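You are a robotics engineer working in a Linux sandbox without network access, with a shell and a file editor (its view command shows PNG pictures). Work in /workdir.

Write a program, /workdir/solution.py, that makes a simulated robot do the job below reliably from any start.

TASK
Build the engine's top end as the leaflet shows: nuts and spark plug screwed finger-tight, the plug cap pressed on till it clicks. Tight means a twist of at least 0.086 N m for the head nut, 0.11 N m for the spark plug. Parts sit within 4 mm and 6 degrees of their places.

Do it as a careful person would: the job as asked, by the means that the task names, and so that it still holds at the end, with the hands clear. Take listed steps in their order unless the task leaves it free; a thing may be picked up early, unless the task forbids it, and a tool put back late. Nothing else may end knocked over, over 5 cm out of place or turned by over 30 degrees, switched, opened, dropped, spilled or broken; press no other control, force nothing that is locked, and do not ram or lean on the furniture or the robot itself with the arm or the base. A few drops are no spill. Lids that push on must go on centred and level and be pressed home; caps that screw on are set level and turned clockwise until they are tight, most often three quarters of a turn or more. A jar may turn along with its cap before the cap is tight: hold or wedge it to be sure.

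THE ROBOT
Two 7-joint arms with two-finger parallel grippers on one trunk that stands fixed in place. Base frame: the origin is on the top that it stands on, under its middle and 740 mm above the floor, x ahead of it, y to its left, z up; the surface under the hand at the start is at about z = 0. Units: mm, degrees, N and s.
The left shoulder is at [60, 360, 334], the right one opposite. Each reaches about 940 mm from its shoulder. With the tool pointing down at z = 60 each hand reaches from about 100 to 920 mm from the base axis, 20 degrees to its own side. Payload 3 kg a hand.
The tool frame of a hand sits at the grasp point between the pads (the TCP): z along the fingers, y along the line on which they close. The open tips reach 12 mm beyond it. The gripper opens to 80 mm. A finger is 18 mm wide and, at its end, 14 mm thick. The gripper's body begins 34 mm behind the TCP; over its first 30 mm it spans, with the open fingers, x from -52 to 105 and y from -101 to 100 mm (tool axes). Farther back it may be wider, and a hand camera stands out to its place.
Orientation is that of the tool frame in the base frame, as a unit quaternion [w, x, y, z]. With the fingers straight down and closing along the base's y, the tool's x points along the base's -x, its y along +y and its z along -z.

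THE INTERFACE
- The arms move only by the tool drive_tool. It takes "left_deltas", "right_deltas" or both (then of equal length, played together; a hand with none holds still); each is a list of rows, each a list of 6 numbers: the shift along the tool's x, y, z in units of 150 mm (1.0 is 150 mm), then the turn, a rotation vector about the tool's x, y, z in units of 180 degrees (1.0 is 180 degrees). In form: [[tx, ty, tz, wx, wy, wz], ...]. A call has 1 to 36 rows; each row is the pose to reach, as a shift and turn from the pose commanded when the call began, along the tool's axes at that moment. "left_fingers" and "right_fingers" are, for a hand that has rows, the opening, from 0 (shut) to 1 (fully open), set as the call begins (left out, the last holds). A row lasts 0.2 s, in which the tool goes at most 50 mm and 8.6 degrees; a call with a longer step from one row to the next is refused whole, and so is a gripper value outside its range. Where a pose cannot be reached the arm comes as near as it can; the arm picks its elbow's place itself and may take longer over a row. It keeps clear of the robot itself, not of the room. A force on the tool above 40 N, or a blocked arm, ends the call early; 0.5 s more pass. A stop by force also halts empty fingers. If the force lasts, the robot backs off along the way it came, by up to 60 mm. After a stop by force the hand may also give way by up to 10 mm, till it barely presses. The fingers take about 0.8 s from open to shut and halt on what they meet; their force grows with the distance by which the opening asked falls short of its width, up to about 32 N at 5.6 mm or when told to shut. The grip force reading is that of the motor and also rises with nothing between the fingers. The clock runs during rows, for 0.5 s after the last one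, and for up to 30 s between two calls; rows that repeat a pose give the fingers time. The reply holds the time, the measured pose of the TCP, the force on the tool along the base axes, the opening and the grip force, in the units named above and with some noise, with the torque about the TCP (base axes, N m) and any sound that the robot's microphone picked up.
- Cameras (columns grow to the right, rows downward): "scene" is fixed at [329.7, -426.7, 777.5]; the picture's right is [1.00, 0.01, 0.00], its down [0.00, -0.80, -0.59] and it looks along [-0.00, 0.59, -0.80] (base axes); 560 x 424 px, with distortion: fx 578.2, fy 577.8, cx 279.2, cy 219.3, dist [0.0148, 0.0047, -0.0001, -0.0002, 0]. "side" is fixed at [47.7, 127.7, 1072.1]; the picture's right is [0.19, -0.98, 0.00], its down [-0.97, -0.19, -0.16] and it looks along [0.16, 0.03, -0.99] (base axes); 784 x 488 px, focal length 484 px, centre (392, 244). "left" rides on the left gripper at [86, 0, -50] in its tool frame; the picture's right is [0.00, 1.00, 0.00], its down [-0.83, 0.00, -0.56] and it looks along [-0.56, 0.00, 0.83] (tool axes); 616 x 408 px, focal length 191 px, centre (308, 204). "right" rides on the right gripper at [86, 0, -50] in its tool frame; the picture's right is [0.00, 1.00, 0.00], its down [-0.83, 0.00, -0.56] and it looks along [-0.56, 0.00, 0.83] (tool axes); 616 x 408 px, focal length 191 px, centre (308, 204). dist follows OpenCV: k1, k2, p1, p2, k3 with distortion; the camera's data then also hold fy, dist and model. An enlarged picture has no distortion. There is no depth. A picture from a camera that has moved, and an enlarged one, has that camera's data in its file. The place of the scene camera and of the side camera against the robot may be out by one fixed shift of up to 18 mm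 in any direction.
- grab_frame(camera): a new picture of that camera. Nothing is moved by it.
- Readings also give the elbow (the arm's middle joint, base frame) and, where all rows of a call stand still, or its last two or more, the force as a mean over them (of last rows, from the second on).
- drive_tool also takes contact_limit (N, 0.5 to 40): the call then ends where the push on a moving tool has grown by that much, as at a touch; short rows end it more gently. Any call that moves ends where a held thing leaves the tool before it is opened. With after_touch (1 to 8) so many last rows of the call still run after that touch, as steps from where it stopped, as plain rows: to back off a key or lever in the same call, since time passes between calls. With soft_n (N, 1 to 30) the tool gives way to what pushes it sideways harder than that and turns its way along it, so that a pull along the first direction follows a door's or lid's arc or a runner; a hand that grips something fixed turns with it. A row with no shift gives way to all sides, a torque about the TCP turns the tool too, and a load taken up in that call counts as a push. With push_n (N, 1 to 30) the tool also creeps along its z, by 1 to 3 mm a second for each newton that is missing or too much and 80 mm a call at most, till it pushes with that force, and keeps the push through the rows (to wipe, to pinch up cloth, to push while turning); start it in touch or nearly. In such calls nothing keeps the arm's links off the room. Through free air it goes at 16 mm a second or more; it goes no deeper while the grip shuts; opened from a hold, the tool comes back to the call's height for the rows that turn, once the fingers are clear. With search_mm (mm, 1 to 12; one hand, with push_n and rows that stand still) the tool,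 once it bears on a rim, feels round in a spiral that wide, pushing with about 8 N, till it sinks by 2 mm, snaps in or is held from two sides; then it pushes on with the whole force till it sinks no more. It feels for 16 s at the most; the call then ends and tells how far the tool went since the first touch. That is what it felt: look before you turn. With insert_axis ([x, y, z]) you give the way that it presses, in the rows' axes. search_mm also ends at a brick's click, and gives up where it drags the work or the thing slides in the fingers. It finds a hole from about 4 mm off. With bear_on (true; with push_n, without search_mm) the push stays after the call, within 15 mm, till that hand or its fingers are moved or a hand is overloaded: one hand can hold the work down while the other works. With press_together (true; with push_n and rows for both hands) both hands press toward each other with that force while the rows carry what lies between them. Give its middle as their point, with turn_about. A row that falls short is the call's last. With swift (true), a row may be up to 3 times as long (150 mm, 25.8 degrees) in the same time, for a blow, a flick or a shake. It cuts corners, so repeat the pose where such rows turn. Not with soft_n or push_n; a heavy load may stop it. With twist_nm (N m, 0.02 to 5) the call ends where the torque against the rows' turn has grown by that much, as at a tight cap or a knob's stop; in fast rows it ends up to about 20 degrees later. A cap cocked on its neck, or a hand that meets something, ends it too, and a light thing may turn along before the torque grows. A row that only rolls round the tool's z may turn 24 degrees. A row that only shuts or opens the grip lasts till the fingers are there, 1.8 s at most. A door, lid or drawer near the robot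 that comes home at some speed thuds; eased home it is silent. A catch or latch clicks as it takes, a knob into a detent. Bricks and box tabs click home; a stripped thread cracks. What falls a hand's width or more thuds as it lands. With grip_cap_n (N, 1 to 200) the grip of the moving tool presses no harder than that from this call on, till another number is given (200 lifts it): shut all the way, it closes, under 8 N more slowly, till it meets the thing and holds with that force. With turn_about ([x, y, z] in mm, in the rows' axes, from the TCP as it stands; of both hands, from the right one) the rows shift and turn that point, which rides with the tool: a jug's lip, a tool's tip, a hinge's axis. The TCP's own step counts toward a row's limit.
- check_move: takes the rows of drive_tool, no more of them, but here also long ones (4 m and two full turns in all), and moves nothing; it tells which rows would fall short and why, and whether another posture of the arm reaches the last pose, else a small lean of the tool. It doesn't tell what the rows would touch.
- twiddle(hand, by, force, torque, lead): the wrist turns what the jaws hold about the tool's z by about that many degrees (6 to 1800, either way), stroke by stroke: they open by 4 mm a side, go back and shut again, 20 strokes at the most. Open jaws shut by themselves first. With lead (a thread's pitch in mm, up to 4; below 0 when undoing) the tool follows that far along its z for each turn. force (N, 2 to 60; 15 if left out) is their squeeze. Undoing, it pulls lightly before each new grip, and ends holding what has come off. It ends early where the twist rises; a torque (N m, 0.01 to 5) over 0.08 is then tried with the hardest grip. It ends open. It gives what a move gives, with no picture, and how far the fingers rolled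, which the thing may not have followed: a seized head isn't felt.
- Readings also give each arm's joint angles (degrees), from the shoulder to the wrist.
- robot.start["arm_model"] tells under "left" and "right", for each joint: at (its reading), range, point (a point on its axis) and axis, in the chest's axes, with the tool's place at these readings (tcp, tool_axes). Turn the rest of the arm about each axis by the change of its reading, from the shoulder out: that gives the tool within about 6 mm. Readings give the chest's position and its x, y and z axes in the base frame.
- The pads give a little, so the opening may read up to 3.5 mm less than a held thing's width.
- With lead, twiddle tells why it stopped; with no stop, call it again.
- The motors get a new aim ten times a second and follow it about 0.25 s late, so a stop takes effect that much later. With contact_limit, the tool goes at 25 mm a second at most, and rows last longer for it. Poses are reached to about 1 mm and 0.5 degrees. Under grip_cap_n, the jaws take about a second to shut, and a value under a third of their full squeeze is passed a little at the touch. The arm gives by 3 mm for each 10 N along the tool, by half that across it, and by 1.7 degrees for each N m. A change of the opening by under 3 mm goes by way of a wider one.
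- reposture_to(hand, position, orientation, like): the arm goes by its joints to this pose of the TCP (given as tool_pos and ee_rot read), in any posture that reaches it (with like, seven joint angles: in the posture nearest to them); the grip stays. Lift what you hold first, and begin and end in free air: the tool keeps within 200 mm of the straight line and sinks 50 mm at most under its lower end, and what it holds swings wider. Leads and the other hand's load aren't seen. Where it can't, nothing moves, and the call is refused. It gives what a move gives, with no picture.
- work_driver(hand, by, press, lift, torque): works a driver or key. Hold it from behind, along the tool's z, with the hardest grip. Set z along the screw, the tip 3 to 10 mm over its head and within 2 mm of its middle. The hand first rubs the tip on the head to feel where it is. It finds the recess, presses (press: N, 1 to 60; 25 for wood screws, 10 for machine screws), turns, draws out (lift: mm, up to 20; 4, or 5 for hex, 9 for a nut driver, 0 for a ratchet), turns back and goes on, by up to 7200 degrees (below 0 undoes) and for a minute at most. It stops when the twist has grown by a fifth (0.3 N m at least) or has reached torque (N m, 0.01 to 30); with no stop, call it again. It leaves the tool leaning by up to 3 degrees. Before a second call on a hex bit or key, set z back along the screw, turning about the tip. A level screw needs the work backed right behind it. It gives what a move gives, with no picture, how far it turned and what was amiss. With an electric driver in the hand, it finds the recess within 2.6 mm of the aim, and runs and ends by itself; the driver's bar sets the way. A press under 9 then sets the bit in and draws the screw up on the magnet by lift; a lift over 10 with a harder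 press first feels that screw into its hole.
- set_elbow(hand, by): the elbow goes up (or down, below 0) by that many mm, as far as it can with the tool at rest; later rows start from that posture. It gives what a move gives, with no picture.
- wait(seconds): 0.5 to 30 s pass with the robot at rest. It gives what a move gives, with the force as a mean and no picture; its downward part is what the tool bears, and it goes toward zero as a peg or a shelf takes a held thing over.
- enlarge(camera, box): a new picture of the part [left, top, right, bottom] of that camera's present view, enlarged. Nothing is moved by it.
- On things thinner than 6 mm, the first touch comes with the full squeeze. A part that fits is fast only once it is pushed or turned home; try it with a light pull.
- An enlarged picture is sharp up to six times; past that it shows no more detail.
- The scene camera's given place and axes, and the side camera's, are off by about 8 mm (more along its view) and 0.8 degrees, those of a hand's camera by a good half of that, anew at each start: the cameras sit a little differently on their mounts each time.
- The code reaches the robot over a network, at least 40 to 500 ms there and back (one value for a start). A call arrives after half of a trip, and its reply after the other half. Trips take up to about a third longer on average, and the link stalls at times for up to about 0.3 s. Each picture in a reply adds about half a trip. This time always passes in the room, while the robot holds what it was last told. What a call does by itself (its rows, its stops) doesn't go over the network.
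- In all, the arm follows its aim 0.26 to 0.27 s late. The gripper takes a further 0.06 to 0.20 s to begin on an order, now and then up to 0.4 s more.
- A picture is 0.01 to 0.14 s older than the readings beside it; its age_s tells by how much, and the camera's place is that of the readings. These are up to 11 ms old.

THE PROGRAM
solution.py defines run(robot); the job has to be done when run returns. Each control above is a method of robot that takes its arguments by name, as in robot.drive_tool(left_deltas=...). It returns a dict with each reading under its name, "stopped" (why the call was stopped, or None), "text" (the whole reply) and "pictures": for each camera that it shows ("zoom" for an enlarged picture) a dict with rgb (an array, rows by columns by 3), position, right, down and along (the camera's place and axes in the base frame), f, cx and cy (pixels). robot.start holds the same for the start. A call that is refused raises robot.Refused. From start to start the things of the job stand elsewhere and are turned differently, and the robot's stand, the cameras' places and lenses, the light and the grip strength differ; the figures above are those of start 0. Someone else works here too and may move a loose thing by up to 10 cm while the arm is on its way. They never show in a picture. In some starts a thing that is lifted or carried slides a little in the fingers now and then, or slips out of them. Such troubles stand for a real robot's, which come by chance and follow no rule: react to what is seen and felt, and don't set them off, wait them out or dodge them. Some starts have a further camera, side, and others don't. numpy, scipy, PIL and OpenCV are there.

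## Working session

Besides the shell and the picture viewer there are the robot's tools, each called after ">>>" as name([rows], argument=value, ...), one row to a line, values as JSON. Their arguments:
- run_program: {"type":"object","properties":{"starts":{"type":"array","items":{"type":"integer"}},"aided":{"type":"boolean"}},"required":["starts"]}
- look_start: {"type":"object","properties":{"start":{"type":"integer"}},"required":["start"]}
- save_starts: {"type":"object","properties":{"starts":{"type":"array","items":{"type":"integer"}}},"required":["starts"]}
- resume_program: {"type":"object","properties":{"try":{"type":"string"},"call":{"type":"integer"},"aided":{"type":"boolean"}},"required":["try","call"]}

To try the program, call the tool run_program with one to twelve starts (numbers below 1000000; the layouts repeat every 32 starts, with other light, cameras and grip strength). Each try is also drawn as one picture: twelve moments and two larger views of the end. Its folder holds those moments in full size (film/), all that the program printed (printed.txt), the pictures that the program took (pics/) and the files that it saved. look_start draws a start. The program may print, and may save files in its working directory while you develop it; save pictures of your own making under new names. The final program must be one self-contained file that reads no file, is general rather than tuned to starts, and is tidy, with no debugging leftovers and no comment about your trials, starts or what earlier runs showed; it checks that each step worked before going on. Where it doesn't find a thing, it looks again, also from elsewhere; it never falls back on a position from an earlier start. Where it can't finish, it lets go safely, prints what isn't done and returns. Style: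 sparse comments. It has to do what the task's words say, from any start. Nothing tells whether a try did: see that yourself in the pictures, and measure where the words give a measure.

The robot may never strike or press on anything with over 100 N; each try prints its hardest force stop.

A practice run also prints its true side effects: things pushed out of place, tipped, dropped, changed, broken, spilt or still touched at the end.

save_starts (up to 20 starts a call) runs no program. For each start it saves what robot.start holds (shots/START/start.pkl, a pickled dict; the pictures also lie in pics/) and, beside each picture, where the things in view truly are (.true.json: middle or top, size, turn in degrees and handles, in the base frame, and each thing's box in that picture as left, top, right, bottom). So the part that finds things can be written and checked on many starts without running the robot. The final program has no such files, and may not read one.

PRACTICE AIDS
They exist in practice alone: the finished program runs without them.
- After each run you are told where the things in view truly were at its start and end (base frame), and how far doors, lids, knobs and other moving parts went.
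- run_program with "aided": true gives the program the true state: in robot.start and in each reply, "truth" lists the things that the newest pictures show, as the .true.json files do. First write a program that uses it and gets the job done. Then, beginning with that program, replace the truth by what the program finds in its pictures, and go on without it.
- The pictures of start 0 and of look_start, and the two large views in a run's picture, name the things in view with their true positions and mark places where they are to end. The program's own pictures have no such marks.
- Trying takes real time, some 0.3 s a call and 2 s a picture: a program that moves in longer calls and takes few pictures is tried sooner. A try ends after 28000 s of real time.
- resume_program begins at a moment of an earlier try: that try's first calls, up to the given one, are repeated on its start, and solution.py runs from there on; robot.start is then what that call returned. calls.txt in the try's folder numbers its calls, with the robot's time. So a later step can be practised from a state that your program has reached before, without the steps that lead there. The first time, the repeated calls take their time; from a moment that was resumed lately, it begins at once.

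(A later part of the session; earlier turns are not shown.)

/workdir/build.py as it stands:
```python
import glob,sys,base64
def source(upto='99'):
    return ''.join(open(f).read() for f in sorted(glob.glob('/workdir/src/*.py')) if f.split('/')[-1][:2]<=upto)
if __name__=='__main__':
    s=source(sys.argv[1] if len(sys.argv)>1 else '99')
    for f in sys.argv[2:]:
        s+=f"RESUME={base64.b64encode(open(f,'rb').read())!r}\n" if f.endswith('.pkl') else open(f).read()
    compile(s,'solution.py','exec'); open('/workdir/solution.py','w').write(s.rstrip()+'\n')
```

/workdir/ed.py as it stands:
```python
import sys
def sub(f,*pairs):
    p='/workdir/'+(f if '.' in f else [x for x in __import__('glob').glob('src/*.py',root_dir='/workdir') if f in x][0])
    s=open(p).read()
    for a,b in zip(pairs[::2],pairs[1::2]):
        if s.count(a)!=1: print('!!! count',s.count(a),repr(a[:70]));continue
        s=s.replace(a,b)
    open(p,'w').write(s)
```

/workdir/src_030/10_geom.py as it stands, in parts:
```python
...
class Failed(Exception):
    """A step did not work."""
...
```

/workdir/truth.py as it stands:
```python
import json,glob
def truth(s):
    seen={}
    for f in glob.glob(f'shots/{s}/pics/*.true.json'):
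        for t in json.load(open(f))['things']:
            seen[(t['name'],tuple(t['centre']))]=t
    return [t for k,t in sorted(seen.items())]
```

```bash
cd /workdir && grep -v -E "examined|checkpoint|host|caught|inspect|sits" m/0/log.txt | cut -c1-200 | sed -n '1,45p'; echo ...; grep -A25 "===== plug cap" m/0/log.txt | cut -c1-200; echo; head -40 m/4/log.txt | cut -c1-200
```

```text
[0 0s p0] ===== reed valve real 69 cpu 69 mem 133
[0 0s p0] take reed valve right 0.00 [ 0.  0. 47.] 39 [-153. -117.    0.] 0.00
[4 4s p1] confirm reed valve [1.33 1.33] [ 0.1   0.31 -0.32]
[7 7s p2] confirm reed valve [1.39] [ 0.15  0.19 -0.2 ]
[9 9s p2] gripped 25.00 [0. 0. 0.] [-0.  0. 47.]
[17 17s p3] in hand [-0.33 -0.11  0.12] [ 0.18 -0.07  0.17] 1.67 25.00
[27 27s p3] fed 0 -0.64 [  0.    -0.   -29.64] [0.   0.   4.73]
[33 33s p4] truth [(' valve', -153.0, -117.0, 25.0, 95.0, 0)]
[33 33s p4] ===== dowel real 83 cpu 83 mem 136
[33 33s p4] take dowel right 0.00 [ 0.  0. 16.] 24 [-228.   28.    0.] 0.00
[40 40s p5] confirm dowel [1.74 1.74] [-0.07 -0.08 -0.01]
[43 43s p6] confirm dowel [1.78] [0.02 0.01 0.  ]
[45 45s p6] gripped 10.00 [0. 0. 0.] [ 0. -0. 16.]
[53 53s p7] in hand [ 0.32  0.12 -0.04] [-0.33  1.03 -0.  ] 1.91 10.00
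[64 64s p7] fed 0 -0.00 [ -0.  -0. -47.] [0. 0. 0.]
[73 73s p8] truth [(' dowel', -228.0, 28.0, 8.0, 31.0, 0), (' dowel', -192.0, -188.0, 8.0, 69.0, 0)]
[73 73s p8] ===== dowel real 85 cpu 85 mem 137
[73 73s p8] take dowel left 0.00 [ 0.  0. 16.] 24 [-192. -188.    0.] 0.00
[84 84s p9] confirm dowel [1.87 1.87] [-0.03 -0.09 -0.01]
[87 87s p10] confirm dowel [1.97] [-0.03  0.04 -0.02]
[89 89s p10] gripped 10.00 [0. 0. 0.] [-0.  0. 16.]
[97 97s p11] in hand [ 0.23 -0.14 -0.01] [ 0.35  0.83 -0.  ] 2.02 10.00
[108 108s p11] fed 0 0.00 [ -0.01   0.   -47.  ] [0. 0. 0.]
[115 115s p12] truth [(' dowel', -228.0, 28.0, 8.0, 31.0, 0), (' dowel', -192.0, -188.0, 8.0, 69.0, 0)]
[115 115s p12] ===== base gasket real 88 cpu 88 mem 137
[115 115s p12] take barrel left 30.00 [-34.5   0.   70. ] 43 [-76.7 349.8   0. ] 0.00
[123 123s p13] confirm barrel [1.09 1.09] [-0.13 -0.01 -0.59]
[125 124s p13] MOCK clash drive left -11.48 38.33 [275.38 517.12  69.42]
[126 126s p14] confirm barrel [0.76] [ 0.22 -0.12  0.18]
[127 126s p14] MOCK clash drive left -11.30 38.35 [275.6  516.99  69.59]
[128 128s p14] gripped 29.00 [0. 0. 0.] [35.   34.5  60.62]
[136 136s p15] in hand [-1.76 -0.38  1.29] [2.04 0.24 2.7 ] 0.88 29.00
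[145 145s p15] set down [-200.    -20.     -0.24] [0.   0.   2.84]
[146 145s p15] MOCK clash drive left -12.72 59.51 [154.69 134.56  68.33]
[147 147s p15] take base gasket left 10.00 [  0. -28.   9.] 77 [-75. 245.  18.] 0.00
[155 155s p16] confirm base gasket [1.08 1.07] [-0.1   0.    0.44]
[158 158s p17] confirm base gasket [1.02] [ 0.02  0.   -0.05]
[160 160s p17] gripped 63.00 [0. 0. 0.] [29.14 -0.    4.  ]
[167 167s p18] in hand [ 0.4  -0.01 -0.11] [ 0.   -0.21  0.  ] 1.20 63.00
[178 178s p18] fed 0 -0.00 [  0.  -0. -40.] [0. 0. 0.]
[185 185s p19] truth [('gasket', -75.0, 245.0, 19.0, -90.0, 0)]
[185 185s p19] ===== barrel real 100 cpu 100 mem 137
[185 185s p19] take barrel right 0.00 [ 0.  0. 68.] 80 [-200.  -20.    0.] 0.00
[195 195s p20] confirm barrel [1.15 1.15] [ 3.17 -2.06 -0.45]
[195 195s p20] moved True 7.06
...
[499 499s p53] ===== plug cap real 132 cpu 131 mem 138
[499 499s p53] take plug cap right 20.00 [ 0.  0. 40.] 33 [ -36. -127.    0.] 0.00
[505 505s p54] confirm plug cap [1.15 1.15] [-0.11 -0.13  0.22]
[508 508s p55] confirm plug cap [1.11] [-0.16 -0.16  0.05]
[510 510s p55] gripped 19.00 [0. 0. 0.] [13.68  0.   37.59]
[522 522s p56] in hand [ 0.37 -0.   -0.15] [-0.01 -0.57 -0.  ] 1.30 19.00
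[522 522s p56] host [ 0.45  0.16 -0.26] 0.37 [ -0.64  -2.93 180.6 ]
[533 533s p56] fed 0 -3.00 [  0.   -0.  -44.4] [0. 0. 0.]
[534 534s p56] press [0. 0. 0.] [  0.04  -2.39 212.1 ] None
[535 535s p56] press [0. 0. 0.] [  0.04  -2.39 210.6 ] None
[536 536s p56] press [0. 0. 0.] [  0.04  -2.39 209.1 ] None
[537 537s p56] press [0. 0. 0.] [  0.04  -2.39 207.6 ] None
[538 538s p56] press [0. 0. 0.] [  0.04  -2.39 206.1 ] None
[539 539s p56] press [0. 0. 0.] [  0.04  -2.39 204.6 ] None
[540 540s p56] press [0. 0. 0.] [  0.04  -2.39 203.1 ] None
[541 541s p56] press [0. 0. 0.] [  0.04  -2.39 201.6 ] None
[542 542s p56] press [0. 0. 0.] [  0.04  -2.39 200.1 ] None
[543 543s p56] press [0. 0. 0.] [  0.04  -2.39 198.6 ] None
[544 544s p56] press [0. 0. 0.] [  0.04  -2.39 197.1 ] None
[545 545s p56] press [0. 0. 0.] [  0.04  -2.39 195.6 ] None
[546 546s p56] press [0. 0. 0.] [  0.04  -2.39 194.1 ] None
[547 547s p56] press [0. 0. 0.] [  0.04  -2.39 192.6 ] None
[550 550s p56] pull False [0. 0. 0.] 2.40
[557 557s p57] inspect plug cap [0.69 0.54 0.5 ] [ 1. -1. -1.] 0.08 [ 0.08  0.06  0.04 -0.01 -0.05 -0.11 -0.17 -0.21 -0.24 -0.25 -0.24 -0.21]
[560 560s p58] inspect plug cap [0.58 0.57 0.03] [-0.5 -0.5 -1. ] 0.04 [ 0.04  0.04  0.03  0.   -0.02 -0.04 -0.08 -0.13 -0.2  -0.28 -0.33 -0.36]
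[720 720s p82] TROUBLE the plug cap was not found

[0 0s p0] checkpoint 0
[0 0s p0] ===== reed valve real 0 cpu 1 mem 107
[0 0s p0] take reed valve right 0.00 [ 0.  0. 47.] 39 [-100. -269.    0.] 0.00
[6 6s p1] confirm reed valve [1.41 1.41] [ 0.1  -0.36 -0.3 ]
[9 9s p2] confirm reed valve [1.47] [ 0.01 -0.17 -0.22]
[11 11s p2] gripped 25.00 [0. 0. 0.] [ 0. -0. 47.]
[21 21s p3] in hand [-0.33 -0.13  0.12] [ 0.16 -0.06  0.4 ] 1.71 25.00
[21 21s p3] host [ 0.13 -0.02 -0.  ] 0.40 [0. 0. 0.]
[31 31s p3] fed 0 -0.65 [  0.    -0.   -29.65] [0.  0.  4.7]
[38 38s p4] inspect reed valve [-0.37 -0.06  0.12] [ 0.  -0.5 -1. ] 2.63 [ 2.63  2.56  2.41  1.78  1.05  0.98  0.94  0.88  0.74  0.39  0.12 -0.  ]
[38 38s p4]   sits [ 0.12 -0.53 -0.  ] 0.67
[38 38s p4] truth [(' valve', -100.0, -269.0, 25.0, 112.0, 0)]
[38 38s p4] checkpoint 1
[38 38s p4] ===== dowel real 14 cpu 14 mem 127
[38 38s p4] take dowel right 0.00 [ 0.  0. 16.] 24 [-113. -364.    0.] 0.00
[46 46s p5] confirm dowel [1.77 1.77] [-0.07  0.03 -0.01]
[49 49s p6] confirm dowel [1.96] [ 0.03 -0.07 -0.03]
[51 51s p6] gripped 10.00 [0. 0. 0.] [-0. -0. 16.]
[61 61s p7] in hand [0.08 0.14 0.01] [-0.33  0.49  0.  ] 1.98 10.00
[61 61s p7] host [-0.01 -0.02  0.  ] 0.48 [0. 0. 0.]
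[72 72s p7] fed 0 -0.00 [ -0.   0. -47.] [0. 0. 0.]
[77 77s p8] inspect dowel [-0.08  0.27 -0.16] [0. 0. 0.] 2.00 [0. 2. 0. 0. 0. 0. 0. 0. 0. 0. 0. 0.]
[77 77s p8] truth [(' dowel', -113.0, -364.0, 8.0, 112.0, 0)]
[77 77s p8] checkpoint 2
[77 77s p8] ===== dowel real 17 cpu 18 mem 129
[117 117s p14] examined dowel [ -54.5  -108.43    9.95] 2 [('dowel', np.float64(0.56), 91), ('dowel', np.float64(0.54), 91), ('dowel', np.float64(0.25), 91), ('dowel', np.float64(0.24), 90)]
[123 123s p16] examined dowel [-51.82   5.17  11.07] 2 [('dowel', np.float64(0.17), 90), ('dowel', np.float64(0.03), 0)]
[132 132s p18] examined dowel [-51.82  60.69  11.12] 2 [('dowel', np.float64(0.23), 93), ('dowel', np.float64(0.09), 90)]
[132 132s p18] examined dowel [54.2  59.31 10.8 ] 0 []
[174 174s p24] examined dowel [  45.27 -273.31   37.07] 2 [('dowel', np.float64(0.43), 91), ('dowel', np.float64(0.21), 90)]
[181 181s p26] examined dowel [  53.14 -110.66   10.25] 2 [('dowel', np.float64(0.49), 91), ('dowel', np.float64(0.49), 91), ('dowel', np.float64(0.4), 91), ('dowel', np.float64(0.23), 91)]
[211 211s p31] examined dowel [ -50.83 -111.15   11.11] 2 [('dowel', np.float64(0.52), 90), ('dowel', np.float64(0.37), 91), ('dowel', np.float64(0.21), 91), ('dowel', np.float64(0.15), 91)]
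[219 219s p33] examined dowel [  53.87 -111.38   11.07] 2 [('dowel', np.float64(0.41), 91), ('dowel', np.float64(0.36), 91), ('dowel', np.float64(0.3), 91), ('dowel', np.float64(0.19), 90)]
[223 223s p35] examined dowel [  34.37 -110.84   10.87] 2 [('dowel', np.float64(0.32), 91), ('dowel', np.float64(0.31), 92), ('dowel', np.float64(0.27), 91), ('dowel', np.float64(0.16), 90)]
[223 223s p35] TROUBLE the dowel was not found
[228 228s p36] inspect dowel [ 0.04 -0.1  -0.03] [ 0.  0. -1.] 0.00 [0. 0. 0. 0. 0. 0. 0. 0. 0. 0. 0. 0.]
[230 230s p37] inspect dowel [-0.02 -0.07 -0.01] [ 0.  0. -1.] 0.00 [0. 0. 0. 0. 0. 0. 0. 0. 0. 0. 0. 0.]
[238 238s p38] inspect dowel [-0.1  -0.05  0.01] [ 0.  0. -1.] 0.00 [0. 0. 0. 0. 0. 0. 0. 0. 0. 0. 0. 0.]
[330 330s p51] examined dowel [ -19.11 -111.75   11.15] 0 []
[364 364s p57] examined dowel [-50.26 -18.31  11.12] 2 [('dowel', np.float64(0.01), 91), ('dowel', np.float64(-0.02), 0)]
```

```bash
cd /workdir && pkill -f mock.py; python3 - <<'E'
from ed import sub
sub('90_','''        thing, retries = None, 0
''','''        thing, retries, unseen = None, 0, 0
''','''                return seated  # felt to go home, and it lies nowhere else
''','''                return seated  # felt to go home, and it lies nowhere else
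            unseen += not (thing or any(other.kind is kind for other in cell.things))
            if unseen == 3:
                raise Failed(f"the {kind.name} was not found")
''')
E
python3 build.py 99 dbg.py c4.py
```

```text
(no output)
```

>>> run_program(starts=[196,223,206,205,197,211,201,220])

```text
start 196: the program ran to its end; ended at 1209 s after 942 calls; force stops 0; side effects: none; picture: runs/030_start196/film.png
truly, at the start (base frame, mm): hollow dowel middle [207.0, -209.0, 8.0], turned 112.0 degrees; hollow dowel middle [197.0, 135.0, 8.0], turned 107.0 degrees; base gasket middle [245.0, 400.0, 19.0], turned -90.0 degrees; head gasket middle [245.0, 300.0, 19.0], turned -90.0 degrees; cylinder barrel middle [376.0, 317.0, 33.0], turned -1.0 degrees; cylinder head middle [385.0, 449.0, 12.0], turned 138.0 degrees; reed valve middle [220.0, -114.0, 25.0], turned 112.0 degrees; head nut middle [392.0, 89.0, 9.0], turned -115.0 degrees; head nut middle [432.0, 61.0, 9.0], turned 51.0 degrees; head nut middle [117.0, 4.0, 9.0], turned -158.0 degrees; head nut middle [103.0, -68.0, 9.0], turned -177.0 degrees; spark plug middle [385.0, -108.0, 40.0], turned 28.0 degrees; plug cap middle [208.0, 83.0, 25.0], turned 62.0 degrees; top end leaflet middle [597.0, 127.0, 133.0], turned -94.0 degrees; damper leaflet middle [584.0, -515.0, 133.0], turned -90.0 degrees
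truly, at the end (base frame, mm): hollow dowel middle [297.0, 178.0, 101.0], turned -154.0 degrees; hollow dowel middle [297.0, 132.0, 101.0], turned 71.0 degrees; base gasket middle [320.0, 156.0, 101.0], turned -88.0 degrees; head gasket middle [245.0, 300.0, 19.0], turned -90.0 degrees; cylinder barrel middle [309.0, 154.0, 141.0], turned -88.0 degrees; cylinder head middle [385.0, 449.0, 12.0], turned 138.0 degrees; reed valve middle [320.0, 70.0, 79.0], turned -89.0 degrees; head nut middle [392.0, 89.0, 9.0], turned -115.0 degrees; head nut middle [432.0, 61.0, 9.0], turned 51.0 degrees; head nut middle [117.0, 4.0, 9.0], turned -158.0 degrees; head nut middle [103.0, -68.0, 9.0], turned -177.0 degrees; spark plug middle [385.0, -108.0, 40.0], turned 28.0 degrees; plug cap middle [208.0, 83.0, 25.0], turned 62.0 degrees; top end leaflet middle [597.0, 127.0, 133.0], turned -94.0 degrees
the barrel could not be fitted
built 4 troubles 9 real 1988 cpu 162

start 223: the program ran to its end; ended at 2602 s after 959 calls; force stops 2, the hardest at 57 N; side effects: none; picture: runs/030_start223/film.png
truly, at the start (base frame, mm): hollow dowel middle [283.0, 1.0, 8.0], turned -69.0 degrees; hollow dowel middle [416.0, 65.0, 8.0], turned 111.0 degrees; base gasket middle [195.0, 400.0, 19.0], turned -90.0 degrees; head gasket middle [195.0, 300.0, 19.0], turned -90.0 degrees; cylinder barrel middle [313.0, 301.0, 33.0], turned 116.0 degrees; cylinder head middle [344.0, 433.0, 12.0], turned -27.0 degrees; reed valve middle [382.0, 139.0, 25.0], turned 30.0 degrees; head nut middle [119.0, -89.0, 9.0], turned -168.0 degrees; head nut middle [153.0, 173.0, 9.0], turned -104.0 degrees; head nut middle [157.0, 216.0, 9.0], turned 142.0 degrees; head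 nut middle [195.0, -45.0, 9.0], turned -144.0 degrees; spark plug middle [216.0, 248.0, 36.0], turned 88.0 degrees; plug cap middle [127.0, 33.0, 25.0], turned 38.0 degrees; top end leaflet middle [546.0, 240.0, 133.0], turned -89.0 degrees
truly, at the end (base frame, mm): hollow dowel middle [247.0, 178.0, 101.0], turned 27.0 degrees; hollow dowel middle [247.0, 132.0, 101.0], turned 116.0 degrees; base gasket middle [270.0, 156.0, 101.0], turned -90.0 degrees; head gasket middle [269.0, 155.0, 168.0], turned 180.0 degrees; cylinder barrel middle [258.0, 155.0, 135.0], turned -90.0 degrees; cylinder head middle [270.0, 156.0, 181.0], turned -91.0 degrees; reed valve middle [270.0, 71.0, 79.0], turned -90.0 degrees; head nut middle [293.0, 132.0, 202.0], turned 174.0 degrees; head nut middle [247.0, 132.0, 202.0], turned -74.0 degrees; head nut middle [293.0, 178.0, 202.0], turned 107.0 degrees; head nut middle [247.0, 178.0, 202.0], turned 175.0 degrees; spark plug middle [270.0, 156.0, 217.0], turned 60.0 degrees; plug cap middle [270.0, 156.0, 240.0], turned 38.0 degrees; top end leaflet middle [546.0, 240.0, 133.0], turned -89.0 degrees
built 13 troubles 3 real 3602 cpu 185

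start 206: the program ran to its end; ended at 2967 s after 1400 calls; force stops 0; side effects: none; picture: runs/030_start206/film.png
truly, at the start (base frame, mm): hollow dowel middle [118.0, 69.0, 8.0], turned -150.0 degrees; hollow dowel middle [415.0, 154.0, 8.0], turned 46.0 degrees; base gasket middle [245.0, 400.0, 19.0], turned -90.0 degrees; head gasket middle [245.0, 300.0, 19.0], turned -90.0 degrees; cylinder barrel middle [259.0, 505.0, 33.0], turned -7.0 degrees; cylinder head middle [412.0, 459.0, 12.0], turned -77.0 degrees; reed valve middle [221.0, 199.0, 25.0], turned 35.0 degrees; head nut middle [471.0, -124.0, 9.0], turned -166.0 degrees; head nut middle [224.0, 100.0, 9.0], turned -66.0 degrees; head nut middle [198.0, 7.0, 9.0], turned -175.0 degrees; head nut middle [435.0, 14.0, 9.0], turned 35.0 degrees; spark plug middle [253.0, -250.0, 36.0], turned 72.0 degrees; plug cap middle [391.0, -6.0, 9.0], turned -106.0 degrees; top end leaflet middle [590.0, 124.0, 133.0], turned -92.0 degrees
truly, at the end (base frame, mm): base gasket middle [320.0, 156.0, 101.0], turned -90.0 degrees; head gasket middle [320.0, 155.0, 168.0], turned 90.0 degrees; cylinder barrel middle [308.0, 155.0, 135.0], turned -90.0 degrees; cylinder head middle [321.0, 155.0, 181.0], turned 90.0 degrees; reed valve middle [320.0, 71.0, 79.0], turned 90.0 degrees; head nut middle [297.0, 132.0, 202.0], turned 165.0 degrees; head nut middle [343.0, 178.0, 202.0], turned -96.0 degrees; head nut middle [297.0, 178.0, 202.0], turned 173.0 degrees; head nut middle [343.0, 132.0, 202.0], turned -18.0 degrees; spark plug middle [321.0, 155.0, 217.0], turned 64.0 degrees; plug cap middle [391.0, -6.0, 9.0], turned -106.0 degrees; top end leaflet middle [590.0, 124.0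, 133.0], turned -92.0 degrees; scrap tray middle [325.0, -355.0, 15.0], turned -90.0 degrees
the plug cap was not found
built 12 troubles 5 real 4177 cpu 802

start 205: the program ran to its end; ended at 1802 s after 713 calls; force stops 1, the hardest at 40 N; side effects: none; picture: runs/030_start205/film.png
truly, at the start (base frame, mm): hollow dowel middle [114.0, -123.0, 8.0], turned -24.0 degrees; hollow dowel middle [79.0, 34.0, 8.0], turned 162.0 degrees; base gasket middle [245.0, 400.0, 19.0], turned -90.0 degrees; head gasket middle [245.0, 300.0, 19.0], turned -90.0 degrees; cylinder barrel middle [382.0, 263.0, 33.0], turned -120.0 degrees; cylinder head middle [374.0, 456.0, 12.0], turned 5.0 degrees; reed valve middle [429.0, 131.0, 25.0], turned -94.0 degrees; head nut middle [425.0, 69.0, 9.0], turned 112.0 degrees; head nut middle [327.0, 6.0, 9.0], turned -96.0 degrees; head nut middle [193.0, 182.0, 9.0], turned 123.0 degrees; head nut middle [228.0, -168.0, 9.0], turned 33.0 degrees; spark plug middle [190.0, 139.0, 36.0], turned -67.0 degrees; plug cap middle [317.0, -44.0, 25.0], turned 94.0 degrees; top end leaflet middle [593.0, 45.0, 133.0], turned -98.0 degrees
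truly, at the end (base frame, mm): hollow dowel middle [297.0, 178.0, 101.0], turned -22.0 degrees; hollow dowel middle [298.0, 132.0, 101.0], turned 18.0 degrees; base gasket middle [321.0, 155.0, 101.0], turned -89.0 degrees; head gasket middle [321.0, 154.0, 168.0], turned 90.0 degrees; cylinder barrel middle [308.0, 155.0, 135.0], turned -90.0 degrees; cylinder head middle [320.0, 155.0, 181.0], turned -90.0 degrees; reed valve middle [320.0, 70.0, 79.0], turned -90.0 degrees; head nut middle [343.0, 132.0, 202.0], turned 79.0 degrees; head nut middle [343.0, 178.0, 202.0], turned -104.0 degrees; head nut middle [297.0, 178.0, 202.0], turned 143.0 degrees; head nut middle [297.0, 132.0, 202.0], turned -15.0 degrees; spark plug middle [320.0, 155.0, 217.0], turned -113.0 degrees; plug cap middle [320.0, 155.0, 240.0], turned 95.0 degrees; top end leaflet middle [593.0, 45.0, 133.0], turned -98.0 degrees
built 13 troubles 1 real 2595 cpu 153

start 197: the program ran to its end; ended at 2272 s after 1021 calls; force stops 1, the hardest at 40 N; side effects: none; picture: runs/030_start197/film.png
truly, at the start (base frame, mm): hollow dowel middle [256.0, -182.0, 8.0], turned 100.0 degrees; hollow dowel middle [123.0, 179.0, 8.0], turned -153.0 degrees; base gasket middle [245.0, 400.0, 19.0], turned -90.0 degrees; head gasket middle [245.0, 300.0, 19.0], turned -90.0 degrees; cylinder barrel middle [405.0, 324.0, 33.0], turned 123.0 degrees; cylinder head middle [279.0, 511.0, 12.0], turned 156.0 degrees; reed valve middle [285.0, -33.0, 25.0], turned 90.0 degrees; head nut middle [465.0, 106.0, 9.0], turned 106.0 degrees; head nut middle [473.0, -63.0, 9.0], turned -159.0 degrees; head nut middle [208.0, 128.0, 9.0], turned -118.0 degrees; head nut middle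 [187.0, 49.0, 9.0], turned -40.0 degrees; spark plug middle [460.0, 139.0, 10.0], turned 111.0 degrees; plug cap middle [310.0, -121.0, 25.0], turned 141.0 degrees; top end leaflet middle [618.0, 187.0, 133.0], turned -91.0 degrees
truly, at the end (base frame, mm): hollow dowel middle [297.0, 178.0, 101.0], turned 116.0 degrees; hollow dowel middle [297.0, 132.0, 101.0], turned -153.0 degrees; base gasket middle [320.0, 155.0, 101.0], turned -89.0 degrees; head gasket middle [320.0, 155.0, 168.0], turned 177.0 degrees; cylinder barrel middle [308.0, 155.0, 135.0], turned -90.0 degrees; cylinder head middle [320.0, 155.0, 181.0], turned 90.0 degrees; reed valve middle [320.0, 70.0, 79.0], turned 90.0 degrees; head nut middle [297.0, 132.0, 202.0], turned 87.0 degrees; head nut middle [297.0, 178.0, 202.0], turned 172.0 degrees; head nut middle [343.0, 178.0, 202.0], turned -135.0 degrees; head nut middle [343.0, 132.0, 202.0], turned -71.0 degrees; spark plug middle [320.0, 155.0, 217.0], turned -131.0 degrees; plug cap middle [320.0, 155.0, 240.0], turned 147.0 degrees; top end leaflet middle [618.0, 187.0, 133.0], turned -91.0 degrees
built 13 troubles 0 real 3615 cpu 262

start 211: the program ran to its end; ended at 3120 s after 1650 calls; force stops 0; side effects: none; picture: runs/030_start211/film.png
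truly, at the start (base frame, mm): hollow dowel middle [396.0, 152.0, 8.0], turned -150.0 degrees; hollow dowel middle [416.0, 524.0, 8.0], turned -133.0 degrees; base gasket middle [245.0, 800.0, 19.0], turned -90.0 degrees; head gasket middle [245.0, 700.0, 19.0], turned -90.0 degrees; cylinder barrel middle [379.0, 695.0, 33.0], turned -10.0 degrees; cylinder head middle [362.0, 829.0, 12.0], turned 142.0 degrees; reed valve middle [203.0, 587.0, 25.0], turned -14.0 degrees; head nut middle [279.0, 366.0, 9.0], turned 121.0 degrees; head nut middle [319.0, 384.0, 9.0], turned -179.0 degrees; head nut middle [434.0, 589.0, 9.0], turned -9.0 degrees; head nut middle [198.0, 297.0, 9.0], turned 24.0 degrees; spark plug middle [265.0, 241.0, 36.0], turned -161.0 degrees; plug cap middle [393.0, 191.0, 25.0], turned 124.0 degrees; damper leaflet middle [584.0, -115.0, 133.0], turned -90.0 degrees; top end leaflet middle [606.0, 586.0, 133.0], turned -89.0 degrees; perished bump stop middle [415.0, -65.0, 10.0], turned -90.0 degrees
truly, at the end (base frame, mm): hollow dowel middle [396.0, 152.0, 8.0], turned -150.0 degrees; hollow dowel middle [297.0, 578.0, 101.0], turned -71.0 degrees; base gasket middle [245.0, 800.0, 19.0], turned -90.0 degrees; head gasket middle [245.0, 700.0, 19.0], turned -90.0 degrees; cylinder barrel middle [379.0, 695.0, 33.0], turned -10.0 degrees; cylinder head middle [362.0, 829.0, 12.0], turned 142.0 degrees; reed valve middle [320.0, 470.0, 79.0], turned 90.0 degrees; head nut middle [279.0, 366.0, 9.0], turned 121.0 degrees; head nut middle [319.0, 384.0, 9.0], turned -179.0 degrees; head nut middle [434.0, 589.0, 9.0], turned -9.0 degrees; head nut middle [198.0, 297.0, 9.0], turned 24.0 degrees; spark plug middle [265.0, 241.0,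 36.0], turned -161.0 degrees; plug cap middle [393.0, 191.0, 25.0], turned 124.0 degrees; scrap tray middle [325.0, 45.0, 15.0], turned -90.0 degrees; damper leaflet middle [584.0, -115.0, 133.0], turned -90.0 degrees; top end leaflet middle [606.0, 586.0, 133.0], turned -89.0 degrees
the dowel was not found
built 2 troubles 5 real 3718 cpu 1002

start 201: the program ran to its end; ended at 1272 s after 937 calls; force stops 1, the hardest at 40 N; side effects: none; picture: runs/030_start201/film.png
truly, at the start (base frame, mm): hollow dowel middle [211.0, 43.0, 8.0], turned 48.0 degrees; hollow dowel middle [401.0, 222.0, 8.0], turned -97.0 degrees; base gasket middle [245.0, 400.0, 19.0], turned -90.0 degrees; head gasket middle [245.0, 300.0, 19.0], turned -90.0 degrees; cylinder barrel middle [363.0, 332.0, 33.0], turned -74.0 degrees; cylinder head middle [427.0, 475.0, 12.0], turned 130.0 degrees; reed valve middle [301.0, -231.0, 25.0], turned 25.0 degrees; head nut middle [259.0, -76.0, 9.0], turned -28.0 degrees; head nut middle [457.0, -105.0, 9.0], turned 150.0 degrees; head nut middle [470.0, -249.0, 9.0], turned -33.0 degrees; head nut middle [277.0, -15.0, 9.0], turned 152.0 degrees; spark plug middle [379.0, 125.0, 42.0], turned -69.0 degrees; plug cap middle [323.0, -94.0, 25.0], turned -32.0 degrees; top end leaflet middle [601.0, 160.0, 133.0], turned -83.0 degrees; damper leaflet middle [584.0, -515.0, 133.0], turned -90.0 degrees
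truly, at the end (base frame, mm): hollow dowel middle [297.0, 178.0, 101.0], turned 51.0 degrees; hollow dowel middle [296.0, 132.0, 101.0], turned -22.0 degrees; base gasket middle [321.0, 155.0, 109.0], turned -90.0 degrees; head gasket middle [245.0, 300.0, 19.0], turned -90.0 degrees; cylinder barrel middle [309.0, 155.0, 143.0], turned -88.0 degrees; cylinder head middle [427.0, 475.0, 12.0], turned 130.0 degrees; reed valve middle [320.0, 70.0, 79.0], turned -90.0 degrees; head nut middle [259.0, -76.0, 9.0], turned -28.0 degrees; head nut middle [457.0, -105.0, 9.0], turned 150.0 degrees; head nut middle [470.0, -249.0, 9.0], turned -33.0 degrees; head nut middle [277.0, -15.0, 9.0], turned 152.0 degrees; spark plug middle [119.0, 135.0, 36.0], turned -118.0 degrees; plug cap middle [323.0, -94.0, 25.0], turned -32.0 degrees; top end leaflet middle [601.0, 160.0, 133.0], turned -83.0 degrees
the barrel could not be fitted
built 4 troubles 9 real 2625 cpu 226

start 220: the program ran to its end; ended at 2056 s after 985 calls; force stops 0; side effects: none; picture: runs/030_start220/film.png
truly, at the start (base frame, mm): hollow dowel middle [319.0, -16.0, 8.0], turned -101.0 degrees; hollow dowel middle [382.0, -196.0, 8.0], turned -66.0 degrees; base gasket middle [245.0, 400.0, 19.0], turned -90.0 degrees; head gasket middle [245.0, 300.0, 19.0], turned -90.0 degrees; cylinder barrel middle [365.0, 306.0, 33.0], turned -74.0 degrees; cylinder head middle [406.0, 434.0, 12.0], turned -85.0 degrees; reed valve middle [263.0, 56.0, 31.0], turned 53.0 degrees; head nut middle [435.0, 212.0, 9.0], turned -49.0 degrees; head nut middle [444.0, 149.0, 9.0], turned 32.0 degrees; head nut middle [112.0, -114.0, 9.0], turned -175.0 degrees; head nut middle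 [327.0, -152.0, 9.0], turned -10.0 degrees; spark plug middle [440.0, -51.0, 36.0], turned -81.0 degrees; plug cap middle [329.0, -109.0, 25.0], turned -33.0 degrees; top end leaflet middle [609.0, 127.0, 133.0], turned -84.0 degrees
truly, at the end (base frame, mm): hollow dowel middle [297.0, 132.0, 101.0], turned -107.0 degrees; hollow dowel middle [297.0, 178.0, 101.0], turned -65.0 degrees; base gasket middle [320.0, 155.0, 101.0], turned 90.0 degrees; head gasket middle [321.0, 155.0, 168.0], turned -90.0 degrees; cylinder barrel middle [309.0, 155.0, 135.0], turned -90.0 degrees; cylinder head middle [321.0, 154.0, 181.0], turned 90.0 degrees; reed valve middle [320.0, 71.0, 79.0], turned -90.0 degrees; head nut middle [343.0, 178.0, 202.0], turned -66.0 degrees; head nut middle [297.0, 132.0, 202.0], turned -24.0 degrees; head nut middle [343.0, 132.0, 202.0], turned 170.0 degrees; head nut middle [297.0, 178.0, 202.0], turned -67.0 degrees; spark plug middle [321.0, 154.0, 217.0], turned -43.0 degrees; plug cap middle [321.0, 154.0, 240.0], turned -103.0 degrees; top end leaflet middle [609.0, 127.0, 133.0], turned -84.0 degrees
built 13 troubles 2 real 2915 cpu 318
```

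```bash
cd /workdir; for s in 196 201; do echo "#### $s"; sed -n '/===== base gasket/,$p' runs/030_start$s/log.txt | grep -v checkpoint | cut -c1-190 | head -60; done
```

```text
#### 196
[219 358s p29] ===== base gasket real 671 cpu 122 mem 228
[219 358s p29] take base gasket left 10.00 [-28.   0.   9.] 77 [-75.52 245.09  18.28] 0.00
[229 376s p30] confirm base gasket [0.93 0.93] [ 0.44 -0.22  0.23]
[232 379s p31] confirm base gasket [0.78] [0.03 0.   0.03]
[234 382s p31] gripped 61.90 [-0.03 -0.81  0.27] [29.42 -0.09  4.23]
[237 386s p31] REFUSED reposture_to was refused: it found no way there; nothing moved {'position': array([559.58, 425.65, 293.65]), 'like': array([-38.81, -13.97,  39.39, 147.51,  82.58,   8
[246 404s p32] in hand [ 0.94 -0.14 -0.1 ] [ 0.05 -0.19  0.19] 0.73 61.90
[246 404s p32]   slid? [ 0.92 -0.14 -0.07] [ 0.06 -0.19  0.2 ] 0.73
[246 404s p32] host [ 0.08 -0.02 -0.02] 0.44 [0. 0. 0.]
[259 421s p32] fed 0 -0.26 [ -0.92  -0.47 -40.26] [ 0.43 -0.21 -0.47]
[266 435s p33] inspect base gasket [0.27 0.12 0.16] [ 0.  0. -1.] 2.00 [2. 2. 2. 2. 2. 2. 2. 2. 2. 2. 2. 2.]
[266 435s p33] truth []
[266 435s p33] ===== barrel real 758 cpu 125 mem 228
[266 435s p33] take barrel right 0.00 [ 0.  0. 68.] 80 [ 56.25 173.84   0.17] 0.00
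[277 464s p34] confirm barrel [1.02 1.02] [-0.98 -0.81  0.38]
[280 468s p35] confirm barrel [0.78] [0.23 0.11 0.46]
[282 471s p35] gripped 65.80 [ 0.83 -0.69 -0.66] [-0.24  0.57 67.55]
[290 482s p36] in hand [ 0.93  0.41 -0.17] [-0.03  0.09 -0.01] 0.96 65.80
[290 482s p36] host [0.02 0.13 0.04] 0.57 [0. 0. 0.]
[306 509s p36] caught 0 9.14 [ -0.18   0.24 -95.36] [0.61 0.92 8.37]
[344 544s p36] not fed 8.63
[346 545s p37] in hand [0.94 0.62 0.09] [-0.24  0.89 -0.04] 0.76 65.80
[352 551s p37] caught 0 7.64 [-1.12 -1.63 -2.91] [ 0.11 -0.98  8.67]
[390 586s p37] not fed 7.43
[392 587s p38] in hand [-0.2  -0.24  0.13] [ 0.09 -0.18  0.2 ] 0.79 65.80
[398 593s p38] caught 0 7.51 [ 0.42 -1.65 -2.05] [ 0.11 -1.78 10.77]
[437 629s p38] not fed 7.31
[439 630s p39] in hand [ 0.08 -0.03 -0.13] [ 0.   -0.1   0.18] 0.77 65.80
[446 637s p39] caught 0 7.44 [-0.56 -0.95 -1.32] [-0.89 -1.48 12.77]
[485 673s p39] not fed 7.24
[485 673s p39] TROUBLE the barrel does not go in
[490 682s p40] inspect barrel [-0.1  -0.26  0.05] [ 1.  -0.5  7. ] 1.20 [0.39 0.43 0.46 0.43 0.63 0.96 1.12 1.19 1.2  0.93 0.57 0.4 ]
[490 682s p40]   sits [ 1.71 -0.74  7.  ] 2.68
[490 682s p40] regrip barrel right [ 0.  0. 68.] 108.50
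[496 697s p40] gripped 66.00 [-0.36 -0.4   0.91] [ 0.51 -0.16 69.41]
[501 702s p40] caught 0 6.80 [0.5  0.09 1.21] [ 0.04  0.2  10.51]
[542 739s p40] not fed 6.70
[542 739s p40] TROUBLE the barrel goes no farther
[547 748s p41] inspect barrel [-0.   -0.11  0.  ] [ 1. -1.  7.] 1.21 [0.39 0.44 0.48 0.47 0.66 0.98 1.12 1.2  1.21 0.89 0.56 0.39]
[547 748s p41]   sits [ 1.88 -0.75  7.  ] 2.80
[547 748s p41] regrip barrel right [-0.  0. 68.] 108.50
[553 762s p41] gripped 65.90 [ 0.8  -0.34 -0.07] [ 0.33 -0.24 70.01]
[556 765s p41] caught 0 6.90 [-0.25  0.32  1.91] [-1.8  -3.84  9.93]
[590 796s p41] not fed 6.90
[590 796s p41] TROUBLE the barrel goes no farther
[595 805s p42] inspect barrel [-0.18 -0.18 -0.09] [ 1. -1.  7.] 1.13 [0.34 0.35 0.31 0.39 0.46 0.56 0.78 1.02 1.13 1.02 0.84 0.66]
[595 805s p42]   sits [ 1.54 -0.89  7.  ] 1.92
[595 805s p42] regrip barrel right [ 0. -0. 68.] 108.50
[601 819s p42] gripped 65.80 [-0.96 -1.29  0.02] [ 1.06 -0.16 69.41]
[606 824s p42] caught 0 6.90 [-0.86 -0.77  1.31] [-2.46 -1.59 10.02]
[645 860s p42] not fed 6.69
[645 860s p42] TROUBLE the barrel goes no farther
[653 873s p43] inspect barrel [-0.07 -0.04  0.04] [ 1. -1.  6.] 1.05 [0.04 0.05 0.04 0.08 0.18 0.41 0.72 1.05 1.03 0.85 0.67 0.41]
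[653 873s p43]   sits [ 1.1 -1.5  6. ] 2.92
[653 873s p43] regrip barrel right [-0.  0. 68.] 107.50
[662 892s p43] gripped 65.70 [0.14 0.3  1.35] [-0.04 -0.17 68.01]
[667 896s p43] caught 0 5.60 [-0.12 -0.1  -0.39] [-1.36 -1.3  10.55]
[705 932s p43] not fed 5.60
[705 932s p43] TROUBLE the barrel goes no farther
[710 938s p44] inspect barrel [ 0.08 -0.06  0.  ] [ 1.  -0.5  6. ] 1.12 [0.25 0.26 0.26 0.39 0.5  0.64 0.82 1.12 1.07 0.61 0.34 0.19]
#### 201
[229 356s p30] ===== base gasket real 702 cpu 113 mem 230
[229 356s p30] take base gasket left 10.00 [-28.  -0.   9.] 77 [-75.05 245.3   18.41] 0.00
[236 368s p31] confirm base gasket [1. 1.] [-0.36 -0.63  0.16]
[239 372s p32] confirm base gasket [0.86] [-0.04 -0.02  0.04]
[241 375s p32] gripped 62.00 [ 0.19 -0.28 -0.45] [29.67 -0.33  4.06]
[243 376s p32] REFUSED reposture_to was refused: it found no way there; nothing moved {'position': array([559.11, 424.42, 293.02]), 'like': array([-39.16, -14.06,  39.98, 147.62,  82.6 ,   8
[252 394s p33] in hand [0.77 0.63 3.65] [ 1.21 -6.22 -0.03] 0.89 61.70
[252 394s p33] host [-0.2  -0.44  0.05] 0.43 [0. 0. 0.]
[266 410s p33] fed 0 -0.08 [ -0.23   0.63 -40.08] [ 0.25  0.12 -0.68]
[273 424s p34] inspect base gasket [-0.16  0.09 -0.04] [ 0.  0. -1.] 2.00 [2. 2. 2. 2. 2. 2. 2. 2. 2. 2. 2. 2.]
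[273 424s p34] truth []
[273 424s p34] ===== barrel real 781 cpu 116 mem 230
[273 424s p34] take barrel right 0.00 [ 0.  0. 68.] 80 [ 53.97 180.82   0.01] 0.00
[286 457s p35] confirm barrel [0.92 0.92] [0.1  0.72 0.53]
[289 461s p36] confirm barrel [0.69] [ 0.09 -0.29  0.72]
[291 464s p36] gripped 66.00 [0.43 0.27 0.33] [ 0.64  0.28 67.38]
[292 467s p36] NOTE drive_tool stopped in row 5 (right hand): the held thing left the tool; the commanded pose is now the measured one ['stopped in row 5 (right hand): the held thing left th
[292 467s p36] TROUBLE the barrel slipped out of the fingers
[299 478s p37] inspect barrel [ 0.   -0.31  0.  ] [-1.  0. 39.] 0.24 [-0.09 -0.1  -0.11 -0.1  -0.09 -0.09 -0.08 -0.08 -0.08 -0.09 -0.11 -0.12]
[303 485s p38] inspect barrel [-0.07 -0.01 -0.01] [ 0.  1. 42.] 0.11 [-0.03 -0.08 -0.1  -0.08 -0.07 -0.08 -0.06 -0.03 -0.03 -0.02 -0.07 -0.08]
[303 485s p38] search barrel [ 54.3  181.43  46.56]
[310 496s p39] found barrel 0.93 [ 55.71 178.76  33.02] 0.00 None
[310 496s p39] searched [(56.0, 179.0, 33.0, 0, 0.93)] cpu 132
[310 496s p39] take barrel right 0.00 [ 0.  0. 68.] 80 [ 55.71 178.76   0.02] 0.00
[318 523s p40] confirm barrel [0.89 0.89] [0.41 1.2  0.64]
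[321 527s p41] confirm barrel [0.68] [ 0.06 -0.24  0.5 ]
[323 530s p41] gripped 66.00 [1.63 0.47 1.23] [ 0.56 -0.01 68.59]
[331 540s p42] in hand [-0.19 -0.08 -0.22] [-0.05  0.21 -0.04] 0.91 65.70
[331 540s p42] host [ 0.03 -0.19 -0.05] 0.59 [0. 0. 0.]
[347 566s p42] caught 0 9.31 [  0.46  -0.65 -95.19] [ 0.84 -0.04  9.16]
[387 601s p42] not fed 9.12
[389 602s p43] in hand [ 0.51 -0.31  0.21] [0.14 0.2  0.15] 0.85 65.70
[394 607s p43] caught 0 9.00 [ 0.54 -0.33 -2.55] [ 1.34 -1.54  9.36]
[431 639s p43] not fed 9.10
[433 640s p44] in hand [ 0.11  0.32 -0.28] [-0.11 -0.05 -0.24] 0.79 65.70
[438 645s p44] caught 0 9.58 [-0.72 -0.45 -2.48] [ 0.64 -0.64  9.26]
[479 680s p44] not fed 9.77
[481 681s p45] in hand [ 0.12 -0.37  0.12] [0.1  0.14 0.16] 0.76 65.70
[487 687s p45] caught 0 9.55 [-0.02 -1.53 -0.13] [ 0.04 -2.84 12.16]
[529 723s p45] not fed 9.45
[529 723s p45] TROUBLE the barrel does not go in
[534 732s p46] inspect barrel [0.1  0.09 0.04] [ 1. -0.  9.] 0.98 [0.25 0.23 0.23 0.23 0.25 0.34 0.43 0.5  0.65 0.94 0.98 0.89]
[539 743s p47] inspect barrel [-0.11 -0.24  0.05] [0. 0. 9.] 1.14 [0.33 0.34 0.37 0.4  0.42 0.39 0.47 0.73 0.94 1.09 1.14 1.12]
[539 743s p47]   sits [ 0.57 -0.03  9.  ] 3.90
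[539 743s p47] regrip barrel right [ 0. -0. 68.] 110.50
[545 757s p47] gripped 65.80 [-2.84 -1.06  0.15] [ 0.12 -0.18 67.68]
[550 761s p47] caught 0 8.90 [ 0.28 -0.1  -0.42] [-0.44 -3.36 10.25]
[592 797s p47] not fed 8.70
[592 797s p47] TROUBLE the barrel goes no farther
[600 810s p48] inspect barrel [ 0.04 -0.05  0.01] [ 1.  -0.5  8. ] 1.22 [0.16 0.14 0.15 0.18 0.18 0.32 0.49 0.86 1.16 1.22 1.08 0.77]
[600 810s p48]   sits [ 1.3  -0.38  8.  ] 2.71
[600 810s p48] regrip barrel right [ 0.  0. 68.] 109.50
[609 828s p48] gripped 66.20 [-2.39 -1.14  0.69] [-0.61 -0.53 67.98]
[613 832s p48] caught 0 8.00 [ 0.63 -0.5  -0.02] [-2.59 -3.54  9.69]
[654 867s p48] not fed 7.81
[654 867s p48] TROUBLE the barrel goes no farther
[662 879s p49] inspect barrel [-0.03 -0.22  0.08] [ 1.  -0.5  7. ] 1.12 [0.15 0.13 0.18 0.18 0.28 0.45 0.65 1.02 1.12 1.06 0.82 0.57]
[662 879s p49]   sits [ 1.33 -0.7   7.  ] 1.97
[662 879s p49] regrip barrel right [ 0.  0. 68.] 108.50
[671 898s p49] gripped 65.90 [0.48 0.43 0.05] [-0.2  -0.44 68.18]
```

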